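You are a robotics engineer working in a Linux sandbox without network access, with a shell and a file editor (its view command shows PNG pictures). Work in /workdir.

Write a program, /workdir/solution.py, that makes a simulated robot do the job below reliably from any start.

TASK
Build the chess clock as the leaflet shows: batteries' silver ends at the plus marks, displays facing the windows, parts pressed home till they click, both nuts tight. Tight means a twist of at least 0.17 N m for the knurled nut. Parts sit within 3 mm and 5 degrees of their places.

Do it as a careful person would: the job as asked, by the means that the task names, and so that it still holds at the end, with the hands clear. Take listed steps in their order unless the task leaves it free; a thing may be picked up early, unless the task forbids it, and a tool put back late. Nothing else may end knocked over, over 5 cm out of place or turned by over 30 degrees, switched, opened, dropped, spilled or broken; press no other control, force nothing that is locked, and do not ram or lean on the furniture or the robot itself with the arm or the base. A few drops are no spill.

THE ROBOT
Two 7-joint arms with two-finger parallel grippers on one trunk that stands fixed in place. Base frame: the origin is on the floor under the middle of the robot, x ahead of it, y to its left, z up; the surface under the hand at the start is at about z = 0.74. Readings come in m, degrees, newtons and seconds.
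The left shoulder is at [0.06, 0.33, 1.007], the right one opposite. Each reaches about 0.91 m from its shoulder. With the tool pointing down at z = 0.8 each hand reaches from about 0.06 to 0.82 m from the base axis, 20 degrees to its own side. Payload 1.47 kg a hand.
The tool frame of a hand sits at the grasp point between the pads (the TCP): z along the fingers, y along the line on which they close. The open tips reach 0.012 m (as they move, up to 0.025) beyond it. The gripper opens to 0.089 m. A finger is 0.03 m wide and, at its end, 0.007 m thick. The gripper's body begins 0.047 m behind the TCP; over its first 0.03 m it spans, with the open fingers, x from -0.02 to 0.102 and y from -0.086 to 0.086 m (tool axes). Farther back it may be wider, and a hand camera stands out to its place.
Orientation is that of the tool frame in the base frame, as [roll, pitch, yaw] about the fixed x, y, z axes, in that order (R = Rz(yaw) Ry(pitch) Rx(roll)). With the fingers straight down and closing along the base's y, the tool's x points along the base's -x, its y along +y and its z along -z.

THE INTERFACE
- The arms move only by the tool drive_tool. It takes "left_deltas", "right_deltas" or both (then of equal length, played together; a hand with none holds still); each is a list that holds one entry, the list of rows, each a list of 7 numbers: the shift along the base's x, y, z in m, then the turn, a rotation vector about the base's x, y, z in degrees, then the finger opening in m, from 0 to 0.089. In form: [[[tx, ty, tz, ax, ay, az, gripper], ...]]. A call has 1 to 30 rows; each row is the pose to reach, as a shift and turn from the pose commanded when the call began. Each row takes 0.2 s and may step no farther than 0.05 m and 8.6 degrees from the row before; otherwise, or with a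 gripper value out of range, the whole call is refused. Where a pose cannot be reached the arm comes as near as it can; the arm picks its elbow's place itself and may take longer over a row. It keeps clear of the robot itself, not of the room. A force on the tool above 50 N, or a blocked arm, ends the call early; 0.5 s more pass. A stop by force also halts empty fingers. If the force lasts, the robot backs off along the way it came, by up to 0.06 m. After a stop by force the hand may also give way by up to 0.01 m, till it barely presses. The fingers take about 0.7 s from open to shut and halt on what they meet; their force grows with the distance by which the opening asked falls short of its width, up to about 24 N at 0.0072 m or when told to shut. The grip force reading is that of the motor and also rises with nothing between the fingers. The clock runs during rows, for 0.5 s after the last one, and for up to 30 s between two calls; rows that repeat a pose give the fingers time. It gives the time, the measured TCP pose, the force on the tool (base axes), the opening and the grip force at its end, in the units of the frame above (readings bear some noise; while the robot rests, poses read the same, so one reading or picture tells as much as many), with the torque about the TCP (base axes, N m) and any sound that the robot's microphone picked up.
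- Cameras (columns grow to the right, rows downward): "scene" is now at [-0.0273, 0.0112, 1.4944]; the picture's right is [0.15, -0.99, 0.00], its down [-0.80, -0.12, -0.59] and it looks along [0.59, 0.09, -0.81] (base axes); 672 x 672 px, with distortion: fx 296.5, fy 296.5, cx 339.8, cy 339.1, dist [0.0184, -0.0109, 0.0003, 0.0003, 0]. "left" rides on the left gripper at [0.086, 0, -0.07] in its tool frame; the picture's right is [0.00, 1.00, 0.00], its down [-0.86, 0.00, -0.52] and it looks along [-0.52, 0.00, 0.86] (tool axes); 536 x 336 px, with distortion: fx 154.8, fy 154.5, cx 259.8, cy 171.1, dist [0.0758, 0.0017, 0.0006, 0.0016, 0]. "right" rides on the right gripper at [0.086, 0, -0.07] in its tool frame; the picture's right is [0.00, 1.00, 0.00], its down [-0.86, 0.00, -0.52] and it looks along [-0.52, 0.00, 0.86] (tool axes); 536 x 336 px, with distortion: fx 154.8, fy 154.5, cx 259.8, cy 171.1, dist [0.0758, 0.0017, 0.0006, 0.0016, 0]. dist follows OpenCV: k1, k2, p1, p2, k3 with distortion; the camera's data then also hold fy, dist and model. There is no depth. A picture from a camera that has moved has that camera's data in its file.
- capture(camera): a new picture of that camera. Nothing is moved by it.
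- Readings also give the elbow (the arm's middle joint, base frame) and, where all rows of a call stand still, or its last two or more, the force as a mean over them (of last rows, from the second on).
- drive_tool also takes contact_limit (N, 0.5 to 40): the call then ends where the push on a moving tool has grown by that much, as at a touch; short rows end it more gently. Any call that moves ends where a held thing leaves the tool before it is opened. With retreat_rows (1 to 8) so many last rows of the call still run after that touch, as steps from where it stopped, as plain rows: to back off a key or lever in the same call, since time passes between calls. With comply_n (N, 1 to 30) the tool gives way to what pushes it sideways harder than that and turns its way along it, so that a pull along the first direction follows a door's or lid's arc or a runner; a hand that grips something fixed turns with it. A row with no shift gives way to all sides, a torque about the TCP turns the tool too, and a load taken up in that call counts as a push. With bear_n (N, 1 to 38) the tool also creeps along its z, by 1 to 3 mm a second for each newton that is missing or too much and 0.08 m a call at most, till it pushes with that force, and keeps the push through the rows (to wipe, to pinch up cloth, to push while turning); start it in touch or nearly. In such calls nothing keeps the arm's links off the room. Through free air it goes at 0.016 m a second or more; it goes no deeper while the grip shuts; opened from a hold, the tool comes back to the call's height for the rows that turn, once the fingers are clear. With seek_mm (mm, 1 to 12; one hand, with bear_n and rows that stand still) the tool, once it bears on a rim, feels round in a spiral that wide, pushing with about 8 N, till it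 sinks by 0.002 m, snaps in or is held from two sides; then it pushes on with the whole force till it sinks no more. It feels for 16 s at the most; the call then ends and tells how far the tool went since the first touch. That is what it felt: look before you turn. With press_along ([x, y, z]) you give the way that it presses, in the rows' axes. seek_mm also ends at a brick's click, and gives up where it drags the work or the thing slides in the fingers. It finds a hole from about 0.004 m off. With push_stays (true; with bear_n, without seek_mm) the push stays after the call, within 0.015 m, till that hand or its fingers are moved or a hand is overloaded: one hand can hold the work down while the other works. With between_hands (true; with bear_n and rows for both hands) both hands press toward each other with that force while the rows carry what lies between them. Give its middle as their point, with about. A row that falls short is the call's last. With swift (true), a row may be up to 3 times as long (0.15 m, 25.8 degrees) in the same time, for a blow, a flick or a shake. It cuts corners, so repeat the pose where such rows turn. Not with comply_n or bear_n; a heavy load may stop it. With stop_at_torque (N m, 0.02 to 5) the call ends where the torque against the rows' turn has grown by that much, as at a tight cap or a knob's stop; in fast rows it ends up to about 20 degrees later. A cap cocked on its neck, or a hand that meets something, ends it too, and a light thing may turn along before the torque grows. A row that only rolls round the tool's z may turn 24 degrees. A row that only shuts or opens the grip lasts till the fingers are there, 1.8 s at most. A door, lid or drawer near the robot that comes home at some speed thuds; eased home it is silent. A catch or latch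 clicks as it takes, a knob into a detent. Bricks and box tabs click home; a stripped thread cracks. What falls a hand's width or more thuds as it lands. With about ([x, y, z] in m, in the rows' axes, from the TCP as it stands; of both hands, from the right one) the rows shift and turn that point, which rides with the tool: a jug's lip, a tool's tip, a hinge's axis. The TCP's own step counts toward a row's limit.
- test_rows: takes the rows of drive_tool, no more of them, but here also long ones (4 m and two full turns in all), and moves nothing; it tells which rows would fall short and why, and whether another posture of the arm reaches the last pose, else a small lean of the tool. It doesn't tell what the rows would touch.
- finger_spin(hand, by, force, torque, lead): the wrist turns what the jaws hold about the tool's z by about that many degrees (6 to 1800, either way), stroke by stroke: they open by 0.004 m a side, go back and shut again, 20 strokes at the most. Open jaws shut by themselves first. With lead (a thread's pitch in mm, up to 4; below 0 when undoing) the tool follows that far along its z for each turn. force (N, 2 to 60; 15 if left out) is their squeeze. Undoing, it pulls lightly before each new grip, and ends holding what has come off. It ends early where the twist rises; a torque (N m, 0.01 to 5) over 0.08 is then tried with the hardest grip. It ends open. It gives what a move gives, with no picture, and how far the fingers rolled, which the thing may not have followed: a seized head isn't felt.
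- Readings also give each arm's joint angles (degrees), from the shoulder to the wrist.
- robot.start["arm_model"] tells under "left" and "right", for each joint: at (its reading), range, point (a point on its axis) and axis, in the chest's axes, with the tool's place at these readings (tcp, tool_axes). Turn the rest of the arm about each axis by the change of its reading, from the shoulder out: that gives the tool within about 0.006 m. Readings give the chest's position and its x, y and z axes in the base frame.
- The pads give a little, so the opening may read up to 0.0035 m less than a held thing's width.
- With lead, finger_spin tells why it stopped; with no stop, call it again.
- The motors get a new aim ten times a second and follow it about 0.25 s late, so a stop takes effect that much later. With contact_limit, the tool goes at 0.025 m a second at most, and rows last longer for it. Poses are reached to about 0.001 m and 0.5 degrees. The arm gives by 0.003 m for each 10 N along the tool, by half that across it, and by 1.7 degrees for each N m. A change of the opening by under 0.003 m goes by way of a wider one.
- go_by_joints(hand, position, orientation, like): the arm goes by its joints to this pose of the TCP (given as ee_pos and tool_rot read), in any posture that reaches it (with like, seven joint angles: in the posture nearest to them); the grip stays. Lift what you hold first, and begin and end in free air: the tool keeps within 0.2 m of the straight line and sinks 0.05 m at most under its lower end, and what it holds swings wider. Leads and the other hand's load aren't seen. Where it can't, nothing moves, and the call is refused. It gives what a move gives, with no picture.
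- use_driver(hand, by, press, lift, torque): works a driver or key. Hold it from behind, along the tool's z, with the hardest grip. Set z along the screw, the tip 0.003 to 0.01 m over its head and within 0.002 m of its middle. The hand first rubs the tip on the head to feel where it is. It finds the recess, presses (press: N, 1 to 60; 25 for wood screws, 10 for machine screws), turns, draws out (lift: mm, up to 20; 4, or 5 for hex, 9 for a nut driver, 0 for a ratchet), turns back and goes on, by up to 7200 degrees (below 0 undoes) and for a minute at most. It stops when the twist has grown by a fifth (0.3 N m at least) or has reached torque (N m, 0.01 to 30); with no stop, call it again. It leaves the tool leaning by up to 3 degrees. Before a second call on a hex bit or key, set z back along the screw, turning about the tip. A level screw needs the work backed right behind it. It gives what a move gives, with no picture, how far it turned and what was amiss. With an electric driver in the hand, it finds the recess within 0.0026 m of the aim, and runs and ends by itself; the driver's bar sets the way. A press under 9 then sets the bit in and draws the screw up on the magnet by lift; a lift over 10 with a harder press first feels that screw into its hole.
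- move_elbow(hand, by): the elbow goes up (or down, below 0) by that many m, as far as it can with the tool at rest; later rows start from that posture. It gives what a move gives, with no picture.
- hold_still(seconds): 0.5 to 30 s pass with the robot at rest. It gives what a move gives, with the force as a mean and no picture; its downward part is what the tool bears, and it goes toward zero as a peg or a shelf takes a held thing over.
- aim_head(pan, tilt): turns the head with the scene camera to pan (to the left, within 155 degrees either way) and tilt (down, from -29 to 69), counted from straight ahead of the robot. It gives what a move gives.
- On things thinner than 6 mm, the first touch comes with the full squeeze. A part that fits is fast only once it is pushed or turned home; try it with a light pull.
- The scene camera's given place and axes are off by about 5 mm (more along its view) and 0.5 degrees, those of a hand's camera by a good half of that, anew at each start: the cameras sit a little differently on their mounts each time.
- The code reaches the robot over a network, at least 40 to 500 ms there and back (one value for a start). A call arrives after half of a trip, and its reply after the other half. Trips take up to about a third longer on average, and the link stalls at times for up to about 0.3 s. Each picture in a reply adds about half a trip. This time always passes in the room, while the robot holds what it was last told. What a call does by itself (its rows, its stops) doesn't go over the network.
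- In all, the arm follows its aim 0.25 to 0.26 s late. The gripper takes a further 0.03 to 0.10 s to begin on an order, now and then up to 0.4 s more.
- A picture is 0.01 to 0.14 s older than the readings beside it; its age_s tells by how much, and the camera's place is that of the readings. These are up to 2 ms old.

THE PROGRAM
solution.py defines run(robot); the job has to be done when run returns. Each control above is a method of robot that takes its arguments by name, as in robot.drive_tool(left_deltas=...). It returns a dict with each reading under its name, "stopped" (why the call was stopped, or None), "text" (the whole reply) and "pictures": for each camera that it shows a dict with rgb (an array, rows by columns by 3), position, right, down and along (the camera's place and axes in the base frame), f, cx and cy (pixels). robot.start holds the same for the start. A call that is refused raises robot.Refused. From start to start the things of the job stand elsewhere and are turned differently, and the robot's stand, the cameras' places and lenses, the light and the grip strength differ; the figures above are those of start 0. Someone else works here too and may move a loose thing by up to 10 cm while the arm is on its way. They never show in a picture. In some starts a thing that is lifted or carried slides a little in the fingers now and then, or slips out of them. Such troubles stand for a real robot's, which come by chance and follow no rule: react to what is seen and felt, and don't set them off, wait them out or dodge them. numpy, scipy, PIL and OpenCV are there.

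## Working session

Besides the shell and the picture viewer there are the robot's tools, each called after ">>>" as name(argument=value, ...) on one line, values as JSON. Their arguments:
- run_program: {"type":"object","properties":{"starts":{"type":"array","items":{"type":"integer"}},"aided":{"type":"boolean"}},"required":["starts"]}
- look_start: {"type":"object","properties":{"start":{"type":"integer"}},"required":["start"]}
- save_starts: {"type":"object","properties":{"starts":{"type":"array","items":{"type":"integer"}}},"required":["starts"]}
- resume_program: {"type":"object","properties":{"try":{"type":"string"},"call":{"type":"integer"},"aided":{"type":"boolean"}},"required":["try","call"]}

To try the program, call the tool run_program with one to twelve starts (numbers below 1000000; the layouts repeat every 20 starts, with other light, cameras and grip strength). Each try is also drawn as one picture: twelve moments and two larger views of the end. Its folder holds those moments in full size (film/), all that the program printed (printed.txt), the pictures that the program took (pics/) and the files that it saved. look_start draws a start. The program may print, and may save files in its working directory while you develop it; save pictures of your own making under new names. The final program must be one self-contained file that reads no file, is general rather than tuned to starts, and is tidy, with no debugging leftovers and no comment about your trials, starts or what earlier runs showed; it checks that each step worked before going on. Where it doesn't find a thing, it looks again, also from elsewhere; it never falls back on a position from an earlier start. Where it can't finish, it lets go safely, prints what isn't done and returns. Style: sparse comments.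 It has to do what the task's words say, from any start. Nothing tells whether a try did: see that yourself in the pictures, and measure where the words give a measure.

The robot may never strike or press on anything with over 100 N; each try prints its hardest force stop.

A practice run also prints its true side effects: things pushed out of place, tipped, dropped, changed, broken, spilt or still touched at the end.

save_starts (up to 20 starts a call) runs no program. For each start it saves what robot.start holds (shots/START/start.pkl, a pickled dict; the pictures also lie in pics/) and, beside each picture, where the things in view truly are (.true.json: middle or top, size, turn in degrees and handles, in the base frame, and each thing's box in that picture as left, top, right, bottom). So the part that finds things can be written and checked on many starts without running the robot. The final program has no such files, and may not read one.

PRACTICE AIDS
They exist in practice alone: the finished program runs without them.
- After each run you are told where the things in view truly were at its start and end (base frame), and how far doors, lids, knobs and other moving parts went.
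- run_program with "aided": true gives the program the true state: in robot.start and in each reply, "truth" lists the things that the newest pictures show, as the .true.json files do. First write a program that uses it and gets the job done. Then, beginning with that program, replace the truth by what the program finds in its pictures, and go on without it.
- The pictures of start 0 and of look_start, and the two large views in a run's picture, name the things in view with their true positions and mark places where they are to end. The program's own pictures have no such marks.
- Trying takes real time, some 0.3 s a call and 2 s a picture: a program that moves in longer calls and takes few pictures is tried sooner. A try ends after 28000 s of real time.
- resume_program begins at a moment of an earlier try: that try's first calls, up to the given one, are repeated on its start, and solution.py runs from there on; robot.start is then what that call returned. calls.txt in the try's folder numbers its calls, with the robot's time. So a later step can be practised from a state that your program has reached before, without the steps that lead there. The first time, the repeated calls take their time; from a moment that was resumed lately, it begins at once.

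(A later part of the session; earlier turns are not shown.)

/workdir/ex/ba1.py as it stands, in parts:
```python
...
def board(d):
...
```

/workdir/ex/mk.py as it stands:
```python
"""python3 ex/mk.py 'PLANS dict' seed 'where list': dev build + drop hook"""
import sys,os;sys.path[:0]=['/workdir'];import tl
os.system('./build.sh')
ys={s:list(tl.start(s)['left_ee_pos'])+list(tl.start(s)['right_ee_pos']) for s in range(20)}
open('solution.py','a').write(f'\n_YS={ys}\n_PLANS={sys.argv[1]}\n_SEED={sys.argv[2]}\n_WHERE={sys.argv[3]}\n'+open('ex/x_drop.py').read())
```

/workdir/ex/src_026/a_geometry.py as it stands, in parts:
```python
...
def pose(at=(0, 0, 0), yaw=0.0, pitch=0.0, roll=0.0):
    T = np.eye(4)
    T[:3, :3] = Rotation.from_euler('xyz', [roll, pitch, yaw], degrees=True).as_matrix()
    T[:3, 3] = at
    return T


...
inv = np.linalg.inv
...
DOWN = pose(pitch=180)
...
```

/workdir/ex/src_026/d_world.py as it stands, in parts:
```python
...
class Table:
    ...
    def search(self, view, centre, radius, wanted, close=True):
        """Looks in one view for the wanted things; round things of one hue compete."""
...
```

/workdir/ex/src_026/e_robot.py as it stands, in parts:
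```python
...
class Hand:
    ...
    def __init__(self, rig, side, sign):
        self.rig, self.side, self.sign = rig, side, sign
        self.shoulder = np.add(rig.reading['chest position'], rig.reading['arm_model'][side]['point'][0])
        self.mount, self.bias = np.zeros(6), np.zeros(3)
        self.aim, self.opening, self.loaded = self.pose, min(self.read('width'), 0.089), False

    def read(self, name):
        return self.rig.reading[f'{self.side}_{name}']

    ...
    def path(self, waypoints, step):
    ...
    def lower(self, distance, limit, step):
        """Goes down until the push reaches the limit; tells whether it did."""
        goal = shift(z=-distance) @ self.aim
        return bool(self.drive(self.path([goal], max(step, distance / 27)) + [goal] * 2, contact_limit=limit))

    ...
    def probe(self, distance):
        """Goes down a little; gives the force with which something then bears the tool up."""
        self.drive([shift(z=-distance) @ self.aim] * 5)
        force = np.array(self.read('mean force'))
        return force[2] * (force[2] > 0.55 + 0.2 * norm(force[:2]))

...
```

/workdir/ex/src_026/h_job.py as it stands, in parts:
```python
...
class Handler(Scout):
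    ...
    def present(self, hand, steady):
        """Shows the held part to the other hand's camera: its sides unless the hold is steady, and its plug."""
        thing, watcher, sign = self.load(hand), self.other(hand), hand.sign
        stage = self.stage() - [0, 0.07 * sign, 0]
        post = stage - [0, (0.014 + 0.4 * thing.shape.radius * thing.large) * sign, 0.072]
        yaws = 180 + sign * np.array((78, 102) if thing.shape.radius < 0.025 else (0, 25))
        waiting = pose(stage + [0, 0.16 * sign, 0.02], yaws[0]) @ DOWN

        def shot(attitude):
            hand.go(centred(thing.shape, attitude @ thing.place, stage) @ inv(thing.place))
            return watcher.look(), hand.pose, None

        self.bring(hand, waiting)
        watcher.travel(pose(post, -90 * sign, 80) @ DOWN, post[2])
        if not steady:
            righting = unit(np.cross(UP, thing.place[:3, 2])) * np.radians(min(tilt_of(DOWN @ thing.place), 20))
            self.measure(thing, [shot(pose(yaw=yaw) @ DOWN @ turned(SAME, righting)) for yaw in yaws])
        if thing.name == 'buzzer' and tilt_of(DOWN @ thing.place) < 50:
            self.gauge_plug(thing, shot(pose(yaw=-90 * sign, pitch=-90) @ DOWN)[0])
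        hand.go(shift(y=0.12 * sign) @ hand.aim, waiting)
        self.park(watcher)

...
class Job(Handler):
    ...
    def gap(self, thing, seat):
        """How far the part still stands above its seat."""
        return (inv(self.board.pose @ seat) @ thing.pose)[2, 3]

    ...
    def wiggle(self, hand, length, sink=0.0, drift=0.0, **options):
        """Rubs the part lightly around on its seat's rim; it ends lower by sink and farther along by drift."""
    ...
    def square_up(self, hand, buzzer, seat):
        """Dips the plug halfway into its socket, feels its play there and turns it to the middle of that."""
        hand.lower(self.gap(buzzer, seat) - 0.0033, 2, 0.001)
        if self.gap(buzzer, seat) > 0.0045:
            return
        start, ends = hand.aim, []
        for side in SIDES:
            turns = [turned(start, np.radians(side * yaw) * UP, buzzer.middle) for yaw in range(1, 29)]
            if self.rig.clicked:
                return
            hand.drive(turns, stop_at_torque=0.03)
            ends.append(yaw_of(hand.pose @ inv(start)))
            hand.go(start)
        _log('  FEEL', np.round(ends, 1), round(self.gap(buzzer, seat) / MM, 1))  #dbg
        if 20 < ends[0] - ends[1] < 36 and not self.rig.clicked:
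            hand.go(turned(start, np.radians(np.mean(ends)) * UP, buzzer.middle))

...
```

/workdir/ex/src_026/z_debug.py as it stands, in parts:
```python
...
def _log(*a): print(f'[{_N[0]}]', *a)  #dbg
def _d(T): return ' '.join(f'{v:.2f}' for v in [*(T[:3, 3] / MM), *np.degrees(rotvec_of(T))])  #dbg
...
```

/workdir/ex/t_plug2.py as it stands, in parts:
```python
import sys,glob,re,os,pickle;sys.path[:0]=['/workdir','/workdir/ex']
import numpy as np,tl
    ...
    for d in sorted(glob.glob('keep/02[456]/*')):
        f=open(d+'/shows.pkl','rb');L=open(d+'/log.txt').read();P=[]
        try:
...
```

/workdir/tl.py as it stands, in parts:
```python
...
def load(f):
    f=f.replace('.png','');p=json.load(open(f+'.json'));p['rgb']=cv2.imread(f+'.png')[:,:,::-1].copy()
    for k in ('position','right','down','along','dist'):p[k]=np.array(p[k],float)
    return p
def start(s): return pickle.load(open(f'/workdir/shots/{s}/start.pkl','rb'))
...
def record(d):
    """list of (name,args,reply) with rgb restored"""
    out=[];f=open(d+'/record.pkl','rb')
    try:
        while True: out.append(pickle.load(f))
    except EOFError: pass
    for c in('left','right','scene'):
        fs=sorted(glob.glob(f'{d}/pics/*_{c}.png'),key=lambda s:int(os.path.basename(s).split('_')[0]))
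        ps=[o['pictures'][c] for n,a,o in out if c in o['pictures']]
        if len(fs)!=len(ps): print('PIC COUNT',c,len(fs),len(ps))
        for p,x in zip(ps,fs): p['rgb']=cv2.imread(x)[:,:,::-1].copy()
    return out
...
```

View /workdir/v/a.png

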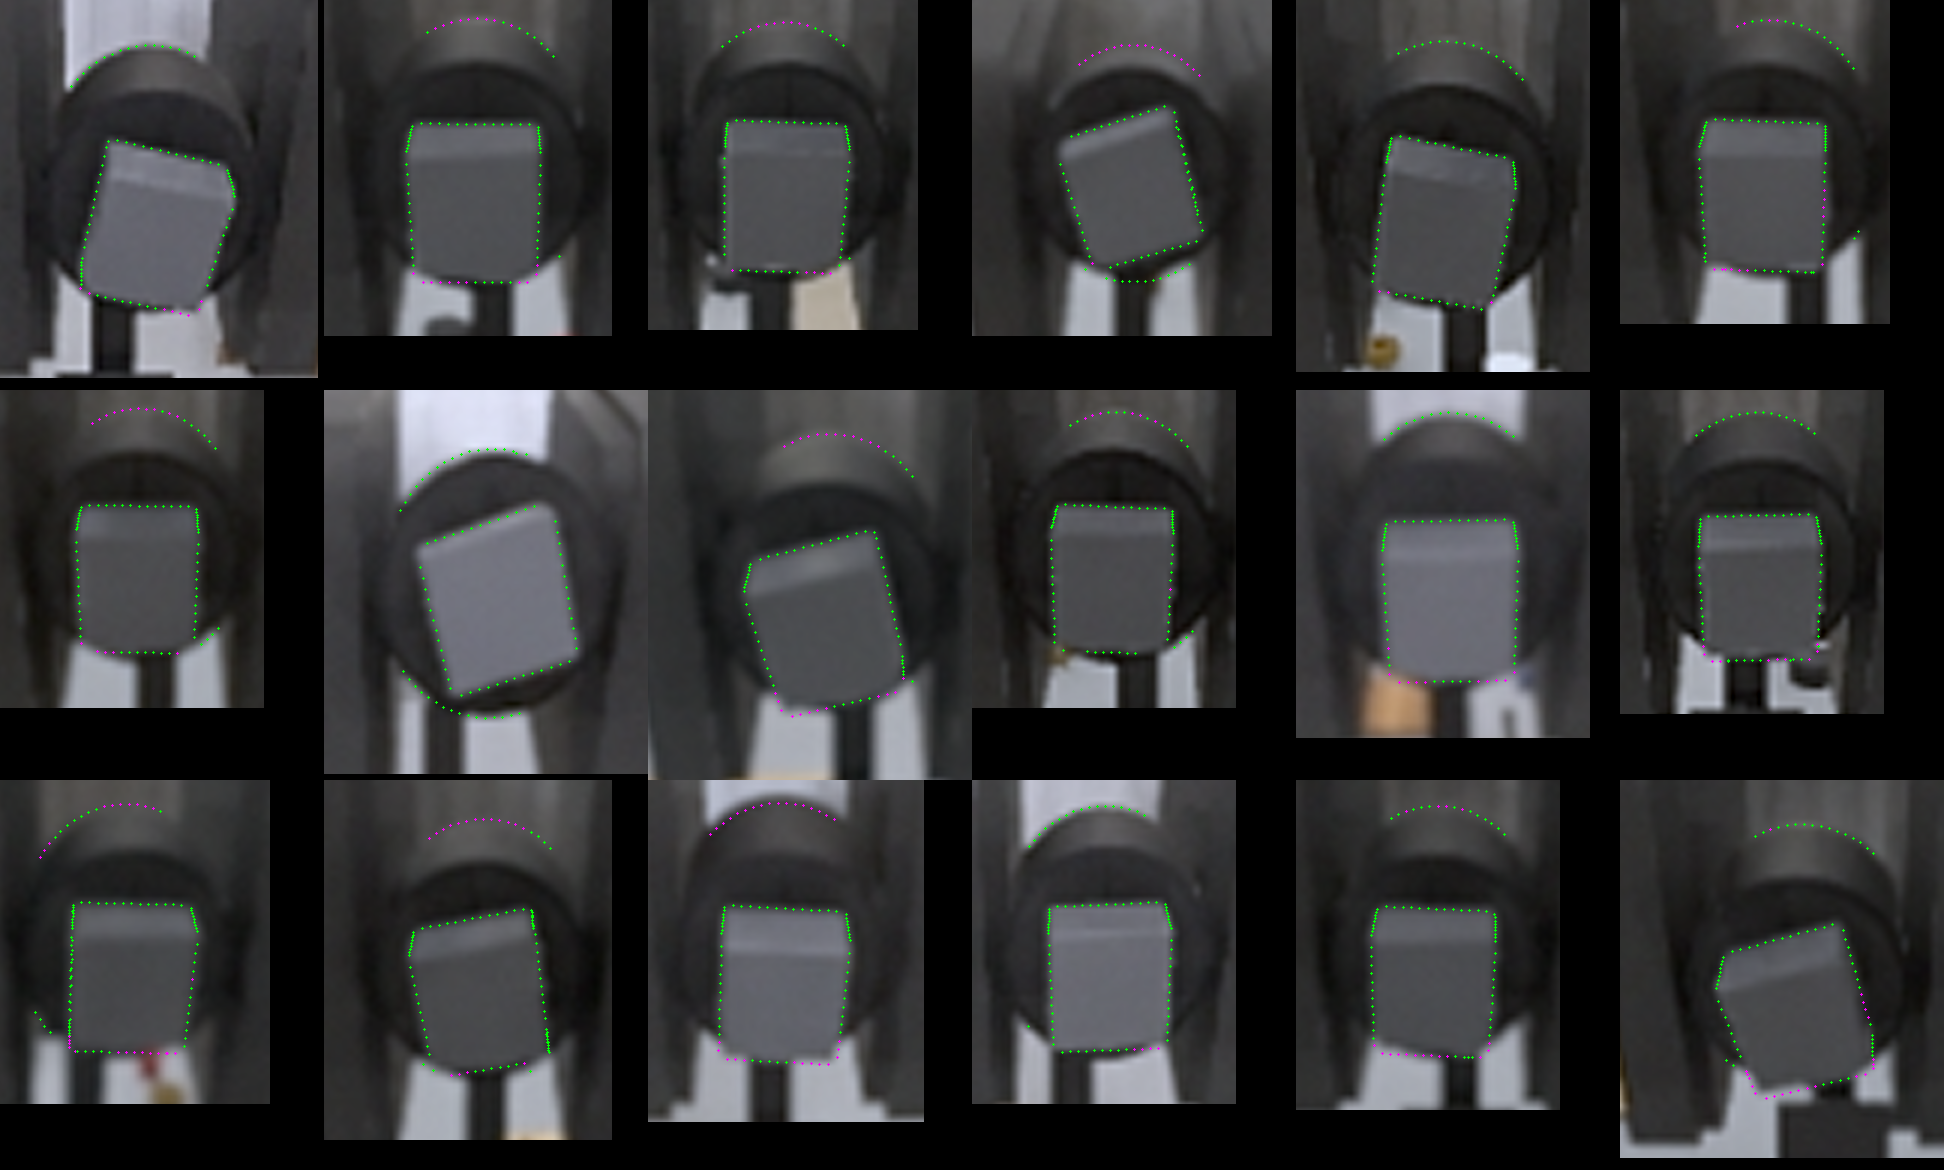

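```bash
cd /workdir; python3 - <<'E'
import sys; sys.path[:0]=['/workdir/ex','/workdir']; from ed import *
sub('h',"shot(pose(yaw=-90 * sign, pitch=-90) @ DOWN)","shot(pose(yaw=-90 * sign, pitch=-104) @ DOWN)")
sub('h','''        hand.lower(self.gap(buzzer, seat) - 0.0033, 2, 0.001)
''','''        for _ in range(8):
            if self.gap(buzzer, seat) > 0.003 and (force := hand.probe(0.0011)) and not self.rig.clicked:
                _log('  rests', _d(inv(self.board.pose @ seat) @ buzzer.pose), hand.read('mean force'))  #dbg
                self.wiggle(hand, 0.0013, (2 - force) * 0.0003)
''')
import tl,pickle,re
print(tl.start(0)['arm_model']['left']['range'])
for s in (1045,1042,1020,1021,1052):
    d=f'keep/026/026_start{s}';f=open(d+'/record.pkl','rb');n=int(re.search(r'\[(\d+)\]   plug',open(d+'/log.txt').read()).group(1))
    for i in range(n+1):o=pickle.load(f)[2]
    print(s,o['left_joint angles'],o['right_joint angles'],o['left_elbow'],o['right_elbow'])
E
cat ex/x_drop.py | head -40; python3 ex/mk.py '{s:([0],[]) for s in range(20)}' 1 '[0.5]'
```

```text
[[-175.0, 175.0], [-116.0, 118.0], [-175.0, 175.0], [-3.0, 181.0], [-175.0, 175.0], [-95.0, 178.0], [-175.0, 175.0]]

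_START = min(_YS, key=lambda s: 0)
def _choose(self):
    key = self.rig.robot.start['left_ee_pos'] + self.rig.robot.start['right_ee_pos']
    start = min(_YS, key=lambda s: norm(np.subtract(_YS[s], key)))
    if start not in _PLANS: return _build(self)
    rng = np.random.default_rng(start + _SEED); keep, drops = _PLANS[start]; todo = [k in drops for k in keep]
    STEPS[:] = [STEPS[k] for k in keep]; state = {}
    fit_part, align = self.fit_part, self.align
    def fit2(thing, seat):
        state['drop'] = todo.pop(0)
        try: fit_part(thing, seat)
        except Defeat as e:
            _log('DEFEAT', thing.name, e); self.withdraw()
            if thing.pose is None: self.table.things.remove(thing)
            else: thing.put(self.board, inv(self.board.pose) @ thing.pose)
    def align2(hand, seat, measured):
        if state.pop('drop', 0):
            thing = self.load(hand); goal = self.board.pose @ seat @ inv(thing.place); t = rng.choice(_WHERE)
            p = (1 - t) * hand.posture(hand.aim) + t * hand.posture(goal); p[2] = goal[2, 3] - seat[2, 3] + .1
            self.bring(hand, hand.posed(p)); _log('DROP', thing.name, t)
            hand.drive([shift(x=.002) @ hand.aim, shift(x=.004) @ hand.aim, hand.aim], hand.read('width') + .004); hand.drive([hand.aim] * 3, 0.0)
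        align(hand, seat, measured)
    self.fit_part, self.align = fit2, align2
    _build(self)
_build, Job.build = Job.build, _choose
1996 solution.pyTraceback (most recent call last):
  File "<stdin>", line 14, in <module>
KeyError: 'left_joint angles'
```

```bash
cd /workdir; python3 - <<'E'
import pickle,re
for s in (1045,1042,1020,1021,1052):
    d=f'keep/026/026_start{s}';f=open(d+'/record.pkl','rb');n=int(re.search(r'\[(\d+)\]   plug',open(d+'/log.txt').read()).group(1))
    for i in range(n):o=pickle.load(f)[2]
    print(s,o['left_joint angles'],o['right_joint angles'])
E
grep -n "pitch=-104" solution.py | head -2
```

```text
1045 [-11.2, 22.5, 14.4, 121.7, 82.5, 76.3, -142.5] [14.7, 21.5, 2.5, 116.6, 101.9, 78.1, 40.7]
1042 [-7.1, 24.3, 27.2, 116.9, 96.9, 70.1, 38.3] [25.5, 24.2, -26.4, 121.5, 91.4, 89.7, -143.4]
1020 [22.2, 7.9, -1.1, 135.1, 107.1, 77.3, 35.0] [-4.5, 9.2, 7.1, 139.7, 86.0, 79.1, -147.8]
1021 [-8.4, 9.1, 30.3, 134.9, 104.8, 73.7, 34.1] [29.0, 9.9, -27.3, 140.0, 88.7, 84.0, -148.4]
1052 [-14.0, 22.4, 17.4, 122.1, 81.5, 75.2, -142.4] [9.3, 21.6, 8.9, 116.8, 101.0, 76.1, 39.9]
1565:            self.gauge_plug(thing, shot(pose(yaw=-90 * sign, pitch=-104) @ DOWN)[0])
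```

>>> run_program(starts=[0,1,2,5,6,7,8,9,11,12,14,19], aided=true)

```text
start 0: the program ran to its end; ended at 262 s after 105 calls; force stops 0; side effects: none; picture: runs/027_start0/film.png
truly, at the start (base frame, m): window panel middle [0.575, 0.405, 0.769], turned -106.0 degrees; long panel middle [0.623, 0.391, 0.769], turned -106.0 degrees; short panel middle [0.541, 0.469, 0.769], turned -106.0 degrees; short panel middle [0.512, 0.369, 0.769], turned -106.0 degrees; top panel middle [0.553, -0.177, 0.749], turned -131.0 degrees; timer module middle [0.602, -0.32, 0.747], turned -145.0 degrees; buzzer middle [0.41, 0.296, 0.748], turned -109.0 degrees; battery middle [0.399, 0.242, 0.747], turned -91.0 degrees; display module middle [0.332, 0.336, 0.762], turned -96.0 degrees; battery middle [0.414, 0.557, 0.747], turned 112.0 degrees; display module middle [0.323, 0.251, 0.762], turned -96.0 degrees; knurled nut middle [0.38, -0.126, 0.746], turned -55.0 degrees; knurled nut middle [0.391, -0.344, 0.746], turned 54.0 degrees; large button middle [0.401, 0.083, 0.748], turned 116.0 degrees; large button middle [0.652, 0.122, 0.748], turned -139.0 degrees; small button middle [0.398, 0.014, 0.748], turned 22.0 degrees
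truly, at the end (base frame, m): window panel middle [0.575, 0.405, 0.769], turned -106.0 degrees; long panel middle [0.623, 0.391, 0.769], turned -106.0 degrees; short panel middle [0.541, 0.469, 0.769], turned -106.0 degrees; short panel middle [0.512, 0.369, 0.769], turned -106.0 degrees; top panel middle [0.553, -0.177, 0.749], turned -131.0 degrees; timer module middle [0.602, -0.32, 0.747], turned -145.0 degrees; buzzer middle [0.485, 0.124, 0.761], turned 90.0 degrees; battery middle [0.399, 0.242, 0.747], turned -91.0 degrees; display module middle [0.332, 0.336, 0.762], turned -96.0 degrees; battery middle [0.414, 0.557, 0.747], turned 112.0 degrees; display module middle [0.323, 0.251, 0.762], turned -96.0 degrees; knurled nut middle [0.38, -0.126, 0.746], turned -55.0 degrees; knurled nut middle [0.391, -0.344, 0.746], turned 54.0 degrees; large button middle [0.401, 0.083, 0.748], turned 116.0 degrees; large button middle [0.652, 0.122, 0.748], turned -139.0 degrees; small button middle [0.398, 0.014, 0.748], turned 22.0 degrees
[102] DONE buzzer board 484.81 100.37 740.07 0.00 0.00 0.16 true-est [ 0.3 -0.4  0.7]
The clock is built.

start 1: the program ran to its end; ended at 261 s after 99 calls; force stops 0; side effects: none; picture: runs/027_start1/film.png
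truly, at the start (base frame, m): window panel middle [0.514, 0.148, 0.769], turned -95.0 degrees; long panel middle [0.563, 0.144, 0.769], turned -95.0 degrees; short panel middle [0.469, 0.205, 0.769], turned -95.0 degrees; short panel middle [0.459, 0.101, 0.769], turned -95.0 degrees; top panel middle [0.55, -0.535, 0.749], turned 76.0 degrees; timer module middle [0.4, -0.155, 0.747], turned -158.0 degrees; buzzer middle [0.362, -0.545, 0.748], turned -42.0 degrees; battery middle [0.318, 0.002, 0.747], turned 11.0 degrees; display module middle [0.363, 0.159, 0.762], turned -97.0 degrees; battery middle [0.398, 0.241, 0.747], turned -35.0 degrees; display module middle [0.352, 0.074, 0.762], turned -97.0 degrees; knurled nut middle [0.447, -0.316, 0.746], turned 159.0 degrees; knurled nut middle [0.403, -0.425, 0.746], turned -64.0 degrees; large button middle [0.41, -0.257, 0.748], turned -70.0 degrees; large button middle [0.328, -0.197, 0.748], turned 125.0 degrees; small button middle [0.593, -0.223, 0.748], turned 136.0 degrees
truly, at the end (base frame, m): window panel middle [0.514, 0.148, 0.769], turned -95.0 degrees; long panel middle [0.563, 0.144, 0.769], turned -95.0 degrees; short panel middle [0.469, 0.205, 0.769], turned -95.0 degrees; short panel middle [0.459, 0.101, 0.769], turned -95.0 degrees; top panel middle [0.55, -0.535, 0.749], turned 76.0 degrees; timer module middle [0.4, -0.155, 0.747], turned -158.0 degrees; buzzer middle [0.485, -0.076, 0.761], turned 90.0 degrees; battery middle [0.318, 0.002, 0.747], turned 11.0 degrees; display module middle [0.363, 0.159, 0.762], turned -97.0 degrees; battery middle [0.398, 0.241, 0.747], turned -35.0 degrees; display module middle [0.352, 0.074, 0.762], turned -97.0 degrees; knurled nut middle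 [0.447, -0.316, 0.746], turned 159.0 degrees; knurled nut middle [0.403, -0.425, 0.746], turned -64.0 degrees; large button middle [0.41, -0.257, 0.748], turned -70.0 degrees; large button middle [0.328, -0.197, 0.748], turned 125.0 degrees; small button middle [0.593, -0.223, 0.748], turned 136.0 degrees
The clock is built.
   [97] go_by_ r {'hand': 'right', 'position': [0.4848, -0.0759, 0.979], 'orientation': [-179.9, 0.2, 101.4], 'like': [30.79032436620365, 10, 0, 100, 0, 75, -70.60941383374399]} F[-0.6, 0.3, 0.5] w0.019

start 2: the program ran to its end; ended at 266 s after 105 calls; force stops 0; side effects: none; picture: runs/027_start2/film.png
truly, at the start (base frame, m): window panel middle [0.721, 0.281, 0.769], turned -76.0 degrees; long panel middle [0.77, 0.293, 0.769], turned -76.0 degrees; short panel middle [0.66, 0.32, 0.769], turned -76.0 degrees; short panel middle [0.685, 0.219, 0.769], turned -76.0 degrees; top panel middle [0.802, -0.186, 0.749], turned -4.0 degrees; timer module middle [0.707, -0.086, 0.747], turned 14.0 degrees; buzzer middle [0.73, 0.047, 0.748], turned 133.0 degrees; battery middle [0.498, 0.302, 0.747], turned 160.0 degrees; display module middle [0.469, 0.197, 0.762], turned -83.0 degrees; battery middle [0.513, 0.024, 0.747], turned 118.0 degrees; display module middle [0.479, 0.111, 0.762], turned -83.0 degrees; knurled nut middle [0.457, -0.287, 0.746], turned -121.0 degrees; knurled nut middle [0.476, -0.358, 0.746], turned -117.0 degrees; large button middle [0.519, -0.109, 0.748], turned 136.0 degrees; large button middle [0.43, -0.111, 0.748], turned -63.0 degrees; small button middle [0.533, -0.43, 0.748], turned 29.0 degrees
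truly, at the end (base frame, m): window panel middle [0.721, 0.281, 0.769], turned -76.0 degrees; long panel middle [0.77, 0.293, 0.769], turned -76.0 degrees; short panel middle [0.66, 0.32, 0.769], turned -76.0 degrees; short panel middle [0.685, 0.219, 0.769], turned -76.0 degrees; top panel middle [0.802, -0.186, 0.749], turned -4.0 degrees; timer module middle [0.707, -0.086, 0.747], turned 14.0 degrees; buzzer middle [0.635, 0.074, 0.761], turned 79.0 degrees; battery middle [0.498, 0.302, 0.747], turned 160.0 degrees; display module middle [0.469, 0.197, 0.762], turned -83.0 degrees; battery middle [0.513, 0.024, 0.747], turned 118.0 degrees; display module middle [0.479, 0.111, 0.762], turned -83.0 degrees; knurled nut middle [0.457, -0.287, 0.746], turned -121.0 degrees; knurled nut middle [0.476, -0.358, 0.746], turned -117.0 degrees; large button middle [0.519, -0.109, 0.748], turned 136.0 degrees; large button middle [0.43, -0.111, 0.748], turned -63.0 degrees; small button middle [0.533, -0.43, 0.748], turned 29.0 degrees
The clock is built.
   [103] go_by_ l {'hand': 'left', 'position': [0.6357, 0.0715, 0.9814], 'orientation': [179.9, -7.9, -72.9], 'like': [24.229172015009055, 10, 0, 100, 0, 75, -48.903493419716256]} F[0.1, -0.2, -0.2] w0.0185

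start 5: the program ran to its end; ended at 318 s after 126 calls; force stops 0; side effects: none; picture: runs/027_start5/film.png
truly, at the start (base frame, m): window panel middle [0.659, 0.201, 0.769], turned -81.0 degrees; long panel middle [0.709, 0.208, 0.769], turned -81.0 degrees; short panel middle [0.602, 0.245, 0.769], turned -81.0 degrees; short panel middle [0.618, 0.142, 0.769], turned -81.0 degrees; top panel middle [0.687, -0.358, 0.749], turned 11.0 degrees; timer module middle [0.483, -0.109, 0.747], turned 10.0 degrees; buzzer middle [0.54, -0.158, 0.748], turned -34.0 degrees; battery middle [0.548, 0.216, 0.747], turned 85.0 degrees; display module middle [0.462, 0.127, 0.762], turned -102.0 degrees; battery middle [0.713, 0.032, 0.747], turned 46.0 degrees; display module middle [0.444, 0.043, 0.762], turned -102.0 degrees; knurled nut middle [0.533, -0.412, 0.746], turned 3.0 degrees; knurled nut middle [0.593, -0.493, 0.746], turned 5.0 degrees; large button middle [0.638, -0.253, 0.748], turned -179.0 degrees; large button middle [0.446, -0.434, 0.748], turned 155.0 degrees; small button middle [0.483, -0.288, 0.748], turned 11.0 degrees
truly, at the end (base frame, m): window panel middle [0.659, 0.201, 0.769], turned -81.0 degrees; long panel middle [0.709, 0.208, 0.769], turned -81.0 degrees; short panel middle [0.602, 0.245, 0.769], turned -81.0 degrees; short panel middle [0.618, 0.142, 0.769], turned -81.0 degrees; top panel middle [0.687, -0.358, 0.749], turned 11.0 degrees; timer module middle [0.483, -0.109, 0.747], turned 10.0 degrees; buzzer middle [0.635, -0.076, 0.761], turned 0.0 degrees; battery middle [0.548, 0.216, 0.747], turned 85.0 degrees; display module middle [0.462, 0.127, 0.762], turned -102.0 degrees; battery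 middle [0.713, 0.032, 0.747], turned 46.0 degrees; display module middle [0.444, 0.043, 0.762], turned -102.0 degrees; knurled nut middle [0.533, -0.412, 0.746], turned 3.0 degrees; knurled nut middle [0.593, -0.493, 0.746], turned 5.0 degrees; large button middle [0.638, -0.253, 0.748], turned -179.0 degrees; large button middle [0.446, -0.434, 0.748], turned 155.0 degrees; small button middle [0.483, -0.288, 0.748], turned 11.0 degrees
[124] DONE buzzer board 635.16 -100.11 739.79 0.00 0.00 -0.12 true-est [-0.2  0.1  1. ]
The clock is built.

start 6: the program ran to its end; ended at 303 s after 119 calls; force stops 0; side effects: none; picture: runs/027_start6/film.png
truly, at the start (base frame, m): window panel middle [0.734, 0.325, 0.769], turned -93.0 degrees; long panel middle [0.784, 0.323, 0.769], turned -93.0 degrees; short panel middle [0.686, 0.379, 0.769], turned -93.0 degrees; short panel middle [0.681, 0.276, 0.769], turned -93.0 degrees; top panel middle [0.739, -0.226, 0.749], turned 117.0 degrees; timer module middle [0.532, -0.267, 0.747], turned 165.0 degrees; buzzer middle [0.462, -0.387, 0.748], turned 125.0 degrees; battery middle [0.573, 0.548, 0.747], turned -59.0 degrees; display module middle [0.562, 0.3, 0.762], turned -91.0 degrees; battery middle [0.599, 0.429, 0.747], turned 7.0 degrees; display module middle [0.561, 0.214, 0.762], turned -91.0 degrees; knurled nut middle [0.551, -0.133, 0.746], turned 168.0 degrees; knurled nut middle [0.473, -0.201, 0.746], turned -31.0 degrees; large button middle [0.545, -0.05, 0.748], turned 122.0 degrees; large button middle [0.607, -0.197, 0.748], turned 98.0 degrees; small button middle [0.452, -0.006, 0.748], turned 65.0 degrees
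truly, at the end (base frame, m): window panel middle [0.734, 0.325, 0.769], turned -93.0 degrees; long panel middle [0.784, 0.323, 0.769], turned -93.0 degrees; short panel middle [0.686, 0.379, 0.769], turned -93.0 degrees; short panel middle [0.681, 0.276, 0.769], turned -93.0 degrees; top panel middle [0.739, -0.226, 0.749], turned 117.0 degrees; timer module middle [0.532, -0.267, 0.747], turned 165.0 degrees; buzzer middle [0.635, 0.074, 0.761], turned 90.0 degrees; battery middle [0.573, 0.548, 0.747], turned -59.0 degrees; display module middle [0.562, 0.3, 0.762], turned -91.0 degrees; battery middle [0.599, 0.429, 0.747], turned 7.0 degrees; display module middle [0.561, 0.214, 0.762], turned -91.0 degrees; knurled nut middle [0.551, -0.133, 0.746], turned 168.0 degrees; knurled nut middle [0.473, -0.201, 0.746], turned -31.0 degrees; large button middle [0.545, -0.05, 0.748], turned 122.0 degrees; large button middle [0.607, -0.197, 0.748], turned 98.0 degrees; small button middle [0.452, -0.006, 0.748], turned 65.0 degrees
The clock is built.
   [117] go_by_ l {'hand': 'left', 'position': [0.6355, 0.0743, 0.981], 'orientation': [179.9, 0.1, -98.9], 'like': [23.918126667466947, 10, 0, 100, 0, 75, -74.98178606602615]} F[-0.1, 0.1, 0.3] w0.0189

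start 7: the program ran to its end; ended at 230 s after 94 calls; force stops 0; side effects: none; picture: runs/027_start7/film.png
truly, at the start (base frame, m): window panel middle [0.567, 0.214, 0.769], turned -92.0 degrees; long panel middle [0.617, 0.212, 0.769], turned -92.0 degrees; short panel middle [0.519, 0.267, 0.769], turned -92.0 degrees; short panel middle [0.515, 0.163, 0.769], turned -92.0 degrees; top panel middle [0.66, -0.273, 0.749], turned 64.0 degrees; timer module middle [0.472, -0.309, 0.747], turned 38.0 degrees; buzzer middle [0.709, -0.048, 0.748], turned 133.0 degrees; battery middle [0.677, 0.139, 0.747], turned 173.0 degrees; display module middle [0.432, 0.132, 0.762], turned -95.0 degrees; battery middle [0.741, 0.048, 0.747], turned -22.0 degrees; display module middle [0.425, 0.046, 0.762], turned -95.0 degrees; knurled nut middle [0.502, -0.413, 0.746], turned 119.0 degrees; knurled nut middle [0.413, -0.418, 0.746], turned 98.0 degrees; large button middle [0.663, 0.072, 0.748], turned 100.0 degrees; large button middle [0.724, -0.126, 0.748], turned -51.0 degrees; small button middle [0.47, -0.122, 0.748], turned 18.0 degrees
truly, at the end (base frame, m): window panel middle [0.567, 0.214, 0.769], turned -92.0 degrees; long panel middle [0.617, 0.212, 0.769], turned -92.0 degrees; short panel middle [0.519, 0.267, 0.769], turned -92.0 degrees; short panel middle [0.515, 0.163, 0.769], turned -92.0 degrees; top panel middle [0.66, -0.273, 0.749], turned 64.0 degrees; timer module middle [0.472, -0.309, 0.747], turned 38.0 degrees; buzzer middle [0.585, -0.026, 0.761], turned 0.0 degrees; battery middle [0.677, 0.139, 0.747], turned 173.0 degrees; display module middle [0.432, 0.132, 0.762], turned -95.0 degrees; battery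 middle [0.741, 0.048, 0.747], turned -22.0 degrees; display module middle [0.425, 0.046, 0.762], turned -95.0 degrees; knurled nut middle [0.502, -0.413, 0.746], turned 119.0 degrees; knurled nut middle [0.413, -0.418, 0.746], turned 98.0 degrees; large button middle [0.663, 0.072, 0.748], turned 100.0 degrees; large button middle [0.724, -0.126, 0.748], turned -51.0 degrees; small button middle [0.47, -0.122, 0.748], turned 18.0 degrees
[92] DONE buzzer board 584.90 -49.92 740.05 0.00 0.00 -0.05 true-est [ 0.1 -0.1  0.7]
The clock is built.

start 8: the program ran to its end; ended at 305 s after 118 calls; force stops 0; side effects: none; picture: runs/027_start8/film.png
truly, at the start (base frame, m): window panel middle [0.585, 0.204, 0.769], turned -74.0 degrees; long panel middle [0.633, 0.218, 0.769], turned -74.0 degrees; short panel middle [0.523, 0.241, 0.769], turned -74.0 degrees; short panel middle [0.551, 0.141, 0.769], turned -74.0 degrees; top panel middle [0.582, -0.334, 0.749], turned -92.0 degrees; timer module middle [0.69, -0.303, 0.747], turned -48.0 degrees; buzzer middle [0.387, -0.407, 0.748], turned 78.0 degrees; battery middle [0.45, 0.385, 0.747], turned 109.0 degrees; display module middle [0.342, 0.139, 0.762], turned -81.0 degrees; battery middle [0.453, 0.077, 0.747], turned -123.0 degrees; display module middle [0.356, 0.054, 0.762], turned -81.0 degrees; knurled nut middle [0.477, -0.334, 0.746], turned -44.0 degrees; knurled nut middle [0.469, -0.425, 0.746], turned -121.0 degrees; large button middle [0.401, -0.308, 0.748], turned 91.0 degrees; large button middle [0.593, -0.521, 0.748], turned -8.0 degrees; small button middle [0.685, -0.168, 0.748], turned 123.0 degrees
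truly, at the end (base frame, m): window panel middle [0.585, 0.204, 0.769], turned -74.0 degrees; long panel middle [0.633, 0.218, 0.769], turned -74.0 degrees; short panel middle [0.523, 0.241, 0.769], turned -74.0 degrees; short panel middle [0.551, 0.141, 0.769], turned -74.0 degrees; top panel middle [0.582, -0.334, 0.749], turned -92.0 degrees; timer module middle [0.69, -0.303, 0.747], turned -48.0 degrees; buzzer middle [0.535, -0.026, 0.761], turned -180.0 degrees; battery middle [0.45, 0.385, 0.747], turned 109.0 degrees; display module middle [0.342, 0.139, 0.762], turned -81.0 degrees; battery middle [0.453, 0.077, 0.747], turned -123.0 degrees; display module middle [0.356, 0.054, 0.762], turned -81.0 degrees; knurled nut middle [0.477, -0.334, 0.746], turned -44.0 degrees; knurled nut middle [0.469, -0.425, 0.746], turned -121.0 degrees; large button middle [0.401, -0.308, 0.748], turned 91.0 degrees; large button middle [0.593, -0.521, 0.748], turned -8.0 degrees; small button middle [0.685, -0.168, 0.748], turned 123.0 degrees
The clock is built.
   [116] go_by_ r {'hand': 'right', 'position': [0.5344, -0.0262, 0.9795], 'orientation': [180.0, 0.0, 102.4], 'like': [32.6955735796501, 10, 0, 100, 0, 75, -69.70442642034988]} F[-0.5, 0.1, -0.2] w0.0187

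start 9: the program ran to its end; ended at 2684 s after 763 calls; force stops 0; side effects: none; picture: runs/027_start9/film.png
truly, at the start (base frame, m): window panel middle [0.65, 0.265, 0.769], turned -102.0 degrees; long panel middle [0.699, 0.254, 0.769], turned -102.0 degrees; short panel middle [0.613, 0.327, 0.769], turned -102.0 degrees; short panel middle [0.59, 0.225, 0.769], turned -102.0 degrees; top panel middle [0.792, -0.205, 0.749], turned 67.0 degrees; timer module middle [0.609, -0.126, 0.747], turned 16.0 degrees; buzzer middle [0.541, -0.012, 0.748], turned -20.0 degrees; battery middle [0.451, 0.059, 0.747], turned 137.0 degrees; display module middle [0.531, 0.282, 0.762], turned -90.0 degrees; battery middle [0.539, 0.471, 0.747], turned -19.0 degrees; display module middle [0.531, 0.196, 0.762], turned -90.0 degrees; knurled nut middle [0.442, -0.216, 0.746], turned 74.0 degrees; knurled nut middle [0.582, -0.303, 0.746], turned -7.0 degrees; large button middle [0.775, 0.102, 0.748], turned 62.0 degrees; large button middle [0.827, -0.032, 0.748], turned -13.0 degrees; small button middle [0.607, -0.185, 0.748], turned 41.0 degrees
truly, at the end (base frame, m): window panel middle [0.65, 0.265, 0.769], turned -102.0 degrees; long panel middle [0.699, 0.254, 0.769], turned -102.0 degrees; short panel middle [0.613, 0.327, 0.769], turned -102.0 degrees; short panel middle [0.59, 0.225, 0.769], turned -102.0 degrees; top panel middle [0.792, -0.205, 0.749], turned 67.0 degrees; timer module middle [0.609, -0.126, 0.747], turned 16.0 degrees; buzzer middle [0.654, 0.063, 0.757], turned -150.0 degrees; battery middle [0.451, 0.059, 0.747], turned 137.0 degrees; display module middle [0.531, 0.282, 0.762], turned -90.0 degrees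; battery middle [0.539, 0.471, 0.747], turned -19.0 degrees; display module middle [0.531, 0.196, 0.762], turned -90.0 degrees; knurled nut middle [0.442, -0.216, 0.746], turned 74.0 degrees; knurled nut middle [0.582, -0.303, 0.746], turned -7.0 degrees; large button middle [0.775, 0.102, 0.748], turned 62.0 degrees; large button middle [0.827, -0.032, 0.748], turned -13.0 degrees; small button middle [0.607, -0.185, 0.748], turned 41.0 degrees
[760] DEFEAT buzzer too many attempts have failed
The clock is built.

start 11: the program ran to its end; ended at 316 s after 126 calls; force stops 0; side effects: none; picture: runs/027_start11/film.png
truly, at the start (base frame, m): window panel middle [0.51, 0.269, 0.769], turned -99.0 degrees; long panel middle [0.56, 0.261, 0.769], turned -99.0 degrees; short panel middle [0.469, 0.328, 0.769], turned -99.0 degrees; short panel middle [0.453, 0.226, 0.769], turned -99.0 degrees; top panel middle [0.69, -0.319, 0.749], turned 93.0 degrees; timer module middle [0.285, -0.021, 0.747], turned 82.0 degrees; buzzer middle [0.562, -0.112, 0.748], turned 18.0 degrees; battery middle [0.529, 0.115, 0.747], turned -165.0 degrees; display module middle [0.321, 0.144, 0.762], turned -85.0 degrees; battery middle [0.445, 0.086, 0.747], turned -161.0 degrees; display module middle [0.329, 0.059, 0.762], turned -85.0 degrees; knurled nut middle [0.359, -0.235, 0.746], turned -129.0 degrees; knurled nut middle [0.336, -0.532, 0.746], turned 94.0 degrees; large button middle [0.396, -0.085, 0.748], turned -145.0 degrees; large button middle [0.568, -0.178, 0.748], turned 168.0 degrees; small button middle [0.469, -0.227, 0.748], turned 84.0 degrees
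truly, at the end (base frame, m): window panel middle [0.51, 0.269, 0.769], turned -99.0 degrees; long panel middle [0.56, 0.261, 0.769], turned -99.0 degrees; short panel middle [0.469, 0.328, 0.769], turned -99.0 degrees; short panel middle [0.453, 0.226, 0.769], turned -99.0 degrees; top panel middle [0.69, -0.319, 0.749], turned 93.0 degrees; timer module middle [0.285, -0.021, 0.747], turned 82.0 degrees; buzzer middle [0.485, -0.026, 0.761], turned 4.0 degrees; battery middle [0.529, 0.115, 0.747], turned -165.0 degrees; display module middle [0.321, 0.144, 0.762], turned -85.0 degrees; battery middle [0.445, 0.086, 0.747], turned -161.0 degrees; display module middle [0.329, 0.059, 0.762], turned -85.0 degrees; knurled nut middle [0.359, -0.235, 0.746], turned -129.0 degrees; knurled nut middle [0.336, -0.532, 0.746], turned 94.0 degrees; large button middle [0.396, -0.085, 0.748], turned -145.0 degrees; large button middle [0.568, -0.178, 0.748], turned 168.0 degrees; small button middle [0.469, -0.227, 0.748], turned 84.0 degrees
[123] DONE buzzer board 485.09 -50.49 740.07 0.00 0.00 -0.01 true-est [-0.1  0.5  0.7]
The clock is built.

start 12: the program ran to its end; ended at 374 s after 137 calls; force stops 0; side effects: none; picture: runs/027_start12/film.png
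truly, at the start (base frame, m): window panel middle [0.751, 0.28, 0.769], turned -85.0 degrees; long panel middle [0.8, 0.284, 0.769], turned -85.0 degrees; short panel middle [0.696, 0.328, 0.769], turned -85.0 degrees; short panel middle [0.705, 0.224, 0.769], turned -85.0 degrees; top panel middle [0.696, -0.398, 0.749], turned -88.0 degrees; timer module middle [0.754, -0.048, 0.747], turned -83.0 degrees; buzzer middle [0.508, -0.3, 0.748], turned 31.0 degrees; battery middle [0.469, 0.262, 0.747], turned -177.0 degrees; display module middle [0.529, 0.194, 0.762], turned -82.0 degrees; battery middle [0.591, 0.355, 0.747], turned 145.0 degrees; display module middle [0.541, 0.109, 0.762], turned -82.0 degrees; knurled nut middle [0.49, -0.357, 0.746], turned 30.0 degrees; knurled nut middle [0.54, -0.357, 0.746], turned -82.0 degrees; large button middle [0.558, -0.522, 0.748], turned -106.0 degrees; large button middle [0.509, -0.004, 0.748], turned -39.0 degrees; small button middle [0.543, -0.101, 0.748], turned 42.0 degrees
truly, at the end (base frame, m): window panel middle [0.751, 0.28, 0.769], turned -85.0 degrees; long panel middle [0.8, 0.284, 0.769], turned -85.0 degrees; short panel middle [0.696, 0.328, 0.769], turned -85.0 degrees; short panel middle [0.705, 0.224, 0.769], turned -85.0 degrees; top panel middle [0.696, -0.398, 0.749], turned -88.0 degrees; timer module middle [0.754, -0.048, 0.747], turned -83.0 degrees; buzzer middle [0.635, 0.024, 0.761], turned 90.0 degrees; battery middle [0.469, 0.262, 0.747], turned -177.0 degrees; display module middle [0.529, 0.194, 0.762], turned -82.0 degrees; battery middle [0.591, 0.355, 0.747], turned 145.0 degrees; display module middle [0.541, 0.109, 0.762], turned -82.0 degrees; knurled nut middle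 [0.49, -0.357, 0.746], turned 30.0 degrees; knurled nut middle [0.54, -0.357, 0.746], turned -82.0 degrees; large button middle [0.558, -0.522, 0.748], turned -106.0 degrees; large button middle [0.509, -0.004, 0.748], turned -39.0 degrees; small button middle [0.543, -0.101, 0.748], turned 42.0 degrees
[134] DONE buzzer board 634.11 0.16 740.02 0.00 0.00 0.07 true-est [ 0.9 -0.2  0.7]
The clock is built.

start 14: the program ran to its end; ended at 299 s after 123 calls; force stops 0; side effects: none; picture: runs/027_start14/film.png
truly, at the start (base frame, m): window panel middle [0.572, 0.259, 0.769], turned -98.0 degrees; long panel middle [0.622, 0.252, 0.769], turned -98.0 degrees; short panel middle [0.53, 0.317, 0.769], turned -98.0 degrees; short panel middle [0.516, 0.214, 0.769], turned -98.0 degrees; top panel middle [0.66, -0.193, 0.749], turned -90.0 degrees; timer module middle [0.335, 0.017, 0.747], turned -94.0 degrees; buzzer middle [0.46, -0.302, 0.748], turned 41.0 degrees; battery middle [0.412, -0.031, 0.747], turned -101.0 degrees; display module middle [0.391, 0.184, 0.762], turned -90.0 degrees; battery middle [0.447, 0.267, 0.747], turned -102.0 degrees; display module middle [0.391, 0.098, 0.762], turned -90.0 degrees; knurled nut middle [0.47, -0.235, 0.746], turned 111.0 degrees; knurled nut middle [0.548, -0.331, 0.746], turned -2.0 degrees; large button middle [0.46, -0.142, 0.748], turned -35.0 degrees; large button middle [0.403, -0.365, 0.748], turned 92.0 degrees; small button middle [0.578, -0.369, 0.748], turned 179.0 degrees
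truly, at the end (base frame, m): window panel middle [0.572, 0.259, 0.769], turned -98.0 degrees; long panel middle [0.622, 0.252, 0.769], turned -98.0 degrees; short panel middle [0.53, 0.317, 0.769], turned -98.0 degrees; short panel middle [0.516, 0.214, 0.769], turned -98.0 degrees; top panel middle [0.66, -0.193, 0.749], turned -90.0 degrees; timer module middle [0.335, 0.017, 0.747], turned -94.0 degrees; buzzer middle [0.535, 0.024, 0.761], turned -180.0 degrees; battery middle [0.412, -0.031, 0.747], turned -101.0 degrees; display module middle [0.391, 0.184, 0.762], turned -90.0 degrees; battery middle [0.447, 0.267, 0.747], turned -102.0 degrees; display module middle [0.391, 0.098, 0.762], turned -90.0 degrees; knurled nut middle [0.47, -0.235, 0.746], turned 111.0 degrees; knurled nut middle [0.548, -0.331, 0.746], turned -2.0 degrees; large button middle [0.46, -0.142, 0.748], turned -35.0 degrees; large button middle [0.403, -0.365, 0.748], turned 92.0 degrees; small button middle [0.578, -0.369, 0.748], turned 179.0 degrees
The clock is built.
   [121] go_by_ r {'hand': 'right', 'position': [0.5351, 0.0266, 0.9796], 'orientation': [-180.0, 0.3, 89.3], 'like': [36.84594531606381, 10, 0, 100, 0, 75, -52.45379288388381]} F[0.3, -1.5, -0.7] w0.0188

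start 19: the program ran to its end; ended at 292 s after 103 calls; force stops 0; side effects: none; picture: runs/027_start19/film.png
truly, at the start (base frame, m): window panel middle [0.659, 0.256, 0.769], turned -98.0 degrees; long panel middle [0.709, 0.248, 0.769], turned -98.0 degrees; short panel middle [0.618, 0.314, 0.769], turned -98.0 degrees; short panel middle [0.602, 0.211, 0.769], turned -98.0 degrees; top panel middle [0.671, -0.455, 0.749], turned -160.0 degrees; timer module middle [0.767, -0.3, 0.747], turned -56.0 degrees; buzzer middle [0.501, -0.128, 0.748], turned -55.0 degrees; battery middle [0.571, 0.118, 0.747], turned -150.0 degrees; display module middle [0.493, 0.177, 0.762], turned -101.0 degrees; battery middle [0.772, 0.032, 0.747], turned 179.0 degrees; display module middle [0.476, 0.092, 0.762], turned -101.0 degrees; knurled nut middle [0.477, -0.305, 0.746], turned 39.0 degrees; knurled nut middle [0.523, -0.388, 0.746], turned 95.0 degrees; large button middle [0.594, -0.309, 0.748], turned -133.0 degrees; large button middle [0.684, -0.21, 0.748], turned 43.0 degrees; small button middle [0.515, -0.232, 0.748], turned -151.0 degrees
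truly, at the end (base frame, m): window panel middle [0.659, 0.256, 0.769], turned -98.0 degrees; long panel middle [0.709, 0.248, 0.769], turned -98.0 degrees; short panel middle [0.618, 0.314, 0.769], turned -98.0 degrees; short panel middle [0.602, 0.211, 0.769], turned -98.0 degrees; top panel middle [0.671, -0.455, 0.749], turned -160.0 degrees; timer module middle [0.767, -0.3, 0.747], turned -56.0 degrees; buzzer middle [0.635, -0.026, 0.761], turned 0.0 degrees; battery middle [0.571, 0.118, 0.747], turned -150.0 degrees; display module middle [0.493, 0.177, 0.762], turned -101.0 degrees; battery middle [0.772, 0.032, 0.747], turned 179.0 degrees; display module middle [0.476, 0.092, 0.762], turned -101.0 degrees; knurled nut middle [0.477, -0.305, 0.746], turned 39.0 degrees; knurled nut middle [0.523, -0.388, 0.746], turned 95.0 degrees; large button middle [0.594, -0.309, 0.748], turned -133.0 degrees; large button middle [0.684, -0.21, 0.748], turned 43.0 degrees; small button middle [0.515, -0.232, 0.748], turned -151.0 degrees
[101] DONE buzzer board 635.31 -50.16 740.10 0.00 0.00 -0.09 true-est [-0.3  0.2  0.7]
The clock is built.
```

```bash
cd /workdir; mkdir -p keep/027 && cp -r runs/027_* keep/027/; for d in keep/027/*; do echo "$(basename $d | cut -c10-): $(grep -h '  plug\|FEEL\|TROUBLE buzzer it has\|SETDOWN buzzer\|HANDOVER buzzer\|rests' $d/log.txt | awk '/plug/{y=$NF; if(y>45)y-=90; printf "p(%s,%s,%.1f) ",$3,$4,y} /FEEL/{$1="";printf "%s ",$0} /TROUBLE/{printf "drop "} /SETDOWN/{printf "set "} /HANDOVER/{printf "ho "} /rests/{printf "r%s ",$5}')"; done; export X='go_by_\|option\|orient\|resolve\|track'; ./sl 027 2 76 102 190; echo ....; ./sl 027 11 100 123 190
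```

```text
0: p(0.99,81,11.0)  FEEL [ 13.1 -14.5] 3.2 
1: p(1.0,82,-10.8)  FEEL [ 15.2 -13. ] 2.4 
11: p(0.81,91,33.3) set p(0.8,101,-0.4) 
12: p(1.0,96,31.0) set p(1.0,84,-0.9)  FEEL [17.4 -9.2] 2.6 
14: p(0.94,97,41.3) set p(1.0,98,-0.1)  FEEL [ 13.1 -14.5] 2.2 
19: p(0.86,81,5.6)  FEEL [ 14. -12.9] 2.6 
2: p(1.0,81,-17.0)  FEEL [ 14.1 -11.8] 0.6 
5: p(0.95,86,40.3) set p(0.95,86,0.9)  FEEL [ 14.4 -12.5] 2.2 
6: p(1.0,88,35.8) set p(0.99,86,8.3) r4.46  FEEL [ 13.2 -14.2] 1.6 
7: p(1.0,81,-14.4)  FEEL [ 14.7 -12.5] 2.8 
8: p(0.82,100,-12.3)  FEEL [ 13.8 -13.5] 2.2 
9: p(1.0,101,9.5) drop 
[80] plug 1.0 81 -0.31 -0.00 0.12 -0.01 -0.02 -16.96
[83] onward True 1.9 False
[86] hold buzzer 0.98 62 [-0.1 0.4 0.1] [ 0. -0. 0.01] true-est [ 0.3 -0.2 0.6]
 [94] l {'stop_at_torque': 0.03} F[-0.5, -0.2, 0.1] w0.015 r15: the torque grew by the amount asked; the commanded pose is now the measured one
 [96] l {'stop_at_torque': 0.03} F[0.3, -0.6, -1.3] w0.015 heard: snap | r14: the torque grew by the amount asked; the commanded pose is now the measured one
[97] FEEL [ 14.1 -11.8] 0.6
[97] seek 0.03 0.10 0.55 0.15 -0.16 -0.28
[101] verify buzzer 0.95 74 0.3
[101] DONE buzzer board 634.70 49.98 740.05 0.00 0.00 -0.09 true-est [0.3 0. 0.7]
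The clock is built.
....
[104] plug 0.8 101 -0.49 -1.16 0.13 0.03 -0.05 -0.40
[107] onward True 1.7 False
[110] hold buzzer 0.78 54 [-0.4 0.4 -0. ] [-0. 0. 0.] true-est [ 1.2 -0.8 0.2]
 [118] r {'stop_at_torque': 0.03} F[-1.3, -0.2, 1.3] w0.015 heard: snap | r7: the torque grew by the amount asked; the commanded pose is now the measured one
[119] seek 0.44 -0.39 0.54 -0.10 0.01 0.09
[123] verify buzzer 0.84 81 0.5
[123] DONE buzzer board 485.09 -50.49 740.07 0.00 0.00 -0.01 true-est [-0.1 0.5 0.7]
The clock is built.
```

```bash
cd /workdir; M='NUDGE\|PLAN' ./ev 027 9 | cut -c1-100 | head -24
```

```text
== 9
[57] PLAN buzzer 2.79 ('left', 0.031, array([ 0.54, -0.01, 0.77, 185.34, 0. , 0. ]), '0.00 0.00 32.4
[79] TROUBLE buzzer it has left the fingers
[92] FOUND buzzer [0.652 0.057 0.757] 90 e [-0.4 0. -0.4]
[92] PLAN buzzer 54.24 ('left', np.float64(0.022), array([ 0.66, 0.05, 0.78, 194.39, 0. , -0. ]), '-
[92] NUDGE buzzer 19.192 [0.006 0.007 0. ]
[109] FOUND buzzer [0.650 0.050 0.757] 90 e [ 0.1 -0.8 0.6]
[109] PLAN buzzer 55.21 ('left', np.float64(0.022), array([ 0.65, 0.05, 0.79, 197.21, -4.27, -29.69]
[120] TROUBLE buzzer the fingers did not close on it
[132] FOUND buzzer [0.652 0.052 0.757] 90 e [ 0.7 -0.8 -0.4]
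[132] PLAN buzzer 54.03 ('right', np.float64(0.022), array([ 0.65, 0.05, 0.79, 323.12, -1.97, -29.94
[132] NUDGE buzzer inf inf
[150] TROUBLE buzzer the fingers did not close on it
[165] FOUND buzzer [0.652 0.052 0.757] 90 e [-0.3 -0.1 -0.4]
[165] PLAN buzzer 55.77 ('left', np.float64(0.028), array([ 0.66, 0.05, 0.78, 201.12, 0. , -0. ]), '
[165] NUDGE buzzer inf inf
[174] TROUBLE buzzer the fingers did not close on it
[186] FOUND buzzer [0.652 0.052 0.757] 90 e [-0.3 -0.1 -0.4]
[186] PLAN buzzer 60.63 ('left', np.float64(0.022), array([ 0.65, 0.05, 0.79, 202.55, -1.45, -29.96]
[186] NUDGE buzzer inf inf
[198] TROUBLE buzzer the fingers did not close on it
[210] FOUND buzzer [0.652 0.048 0.757] 90 e [-0.3 -0.9 -0.4]
[210] PLAN buzzer 60.59 ('right', np.float64(0.014), array([ 0.65, 0.03, 0.78, 238.47, -0. , -0. ]),
[210] NUDGE buzzer 20.734 [ 0.01 -0. -0. ]
```

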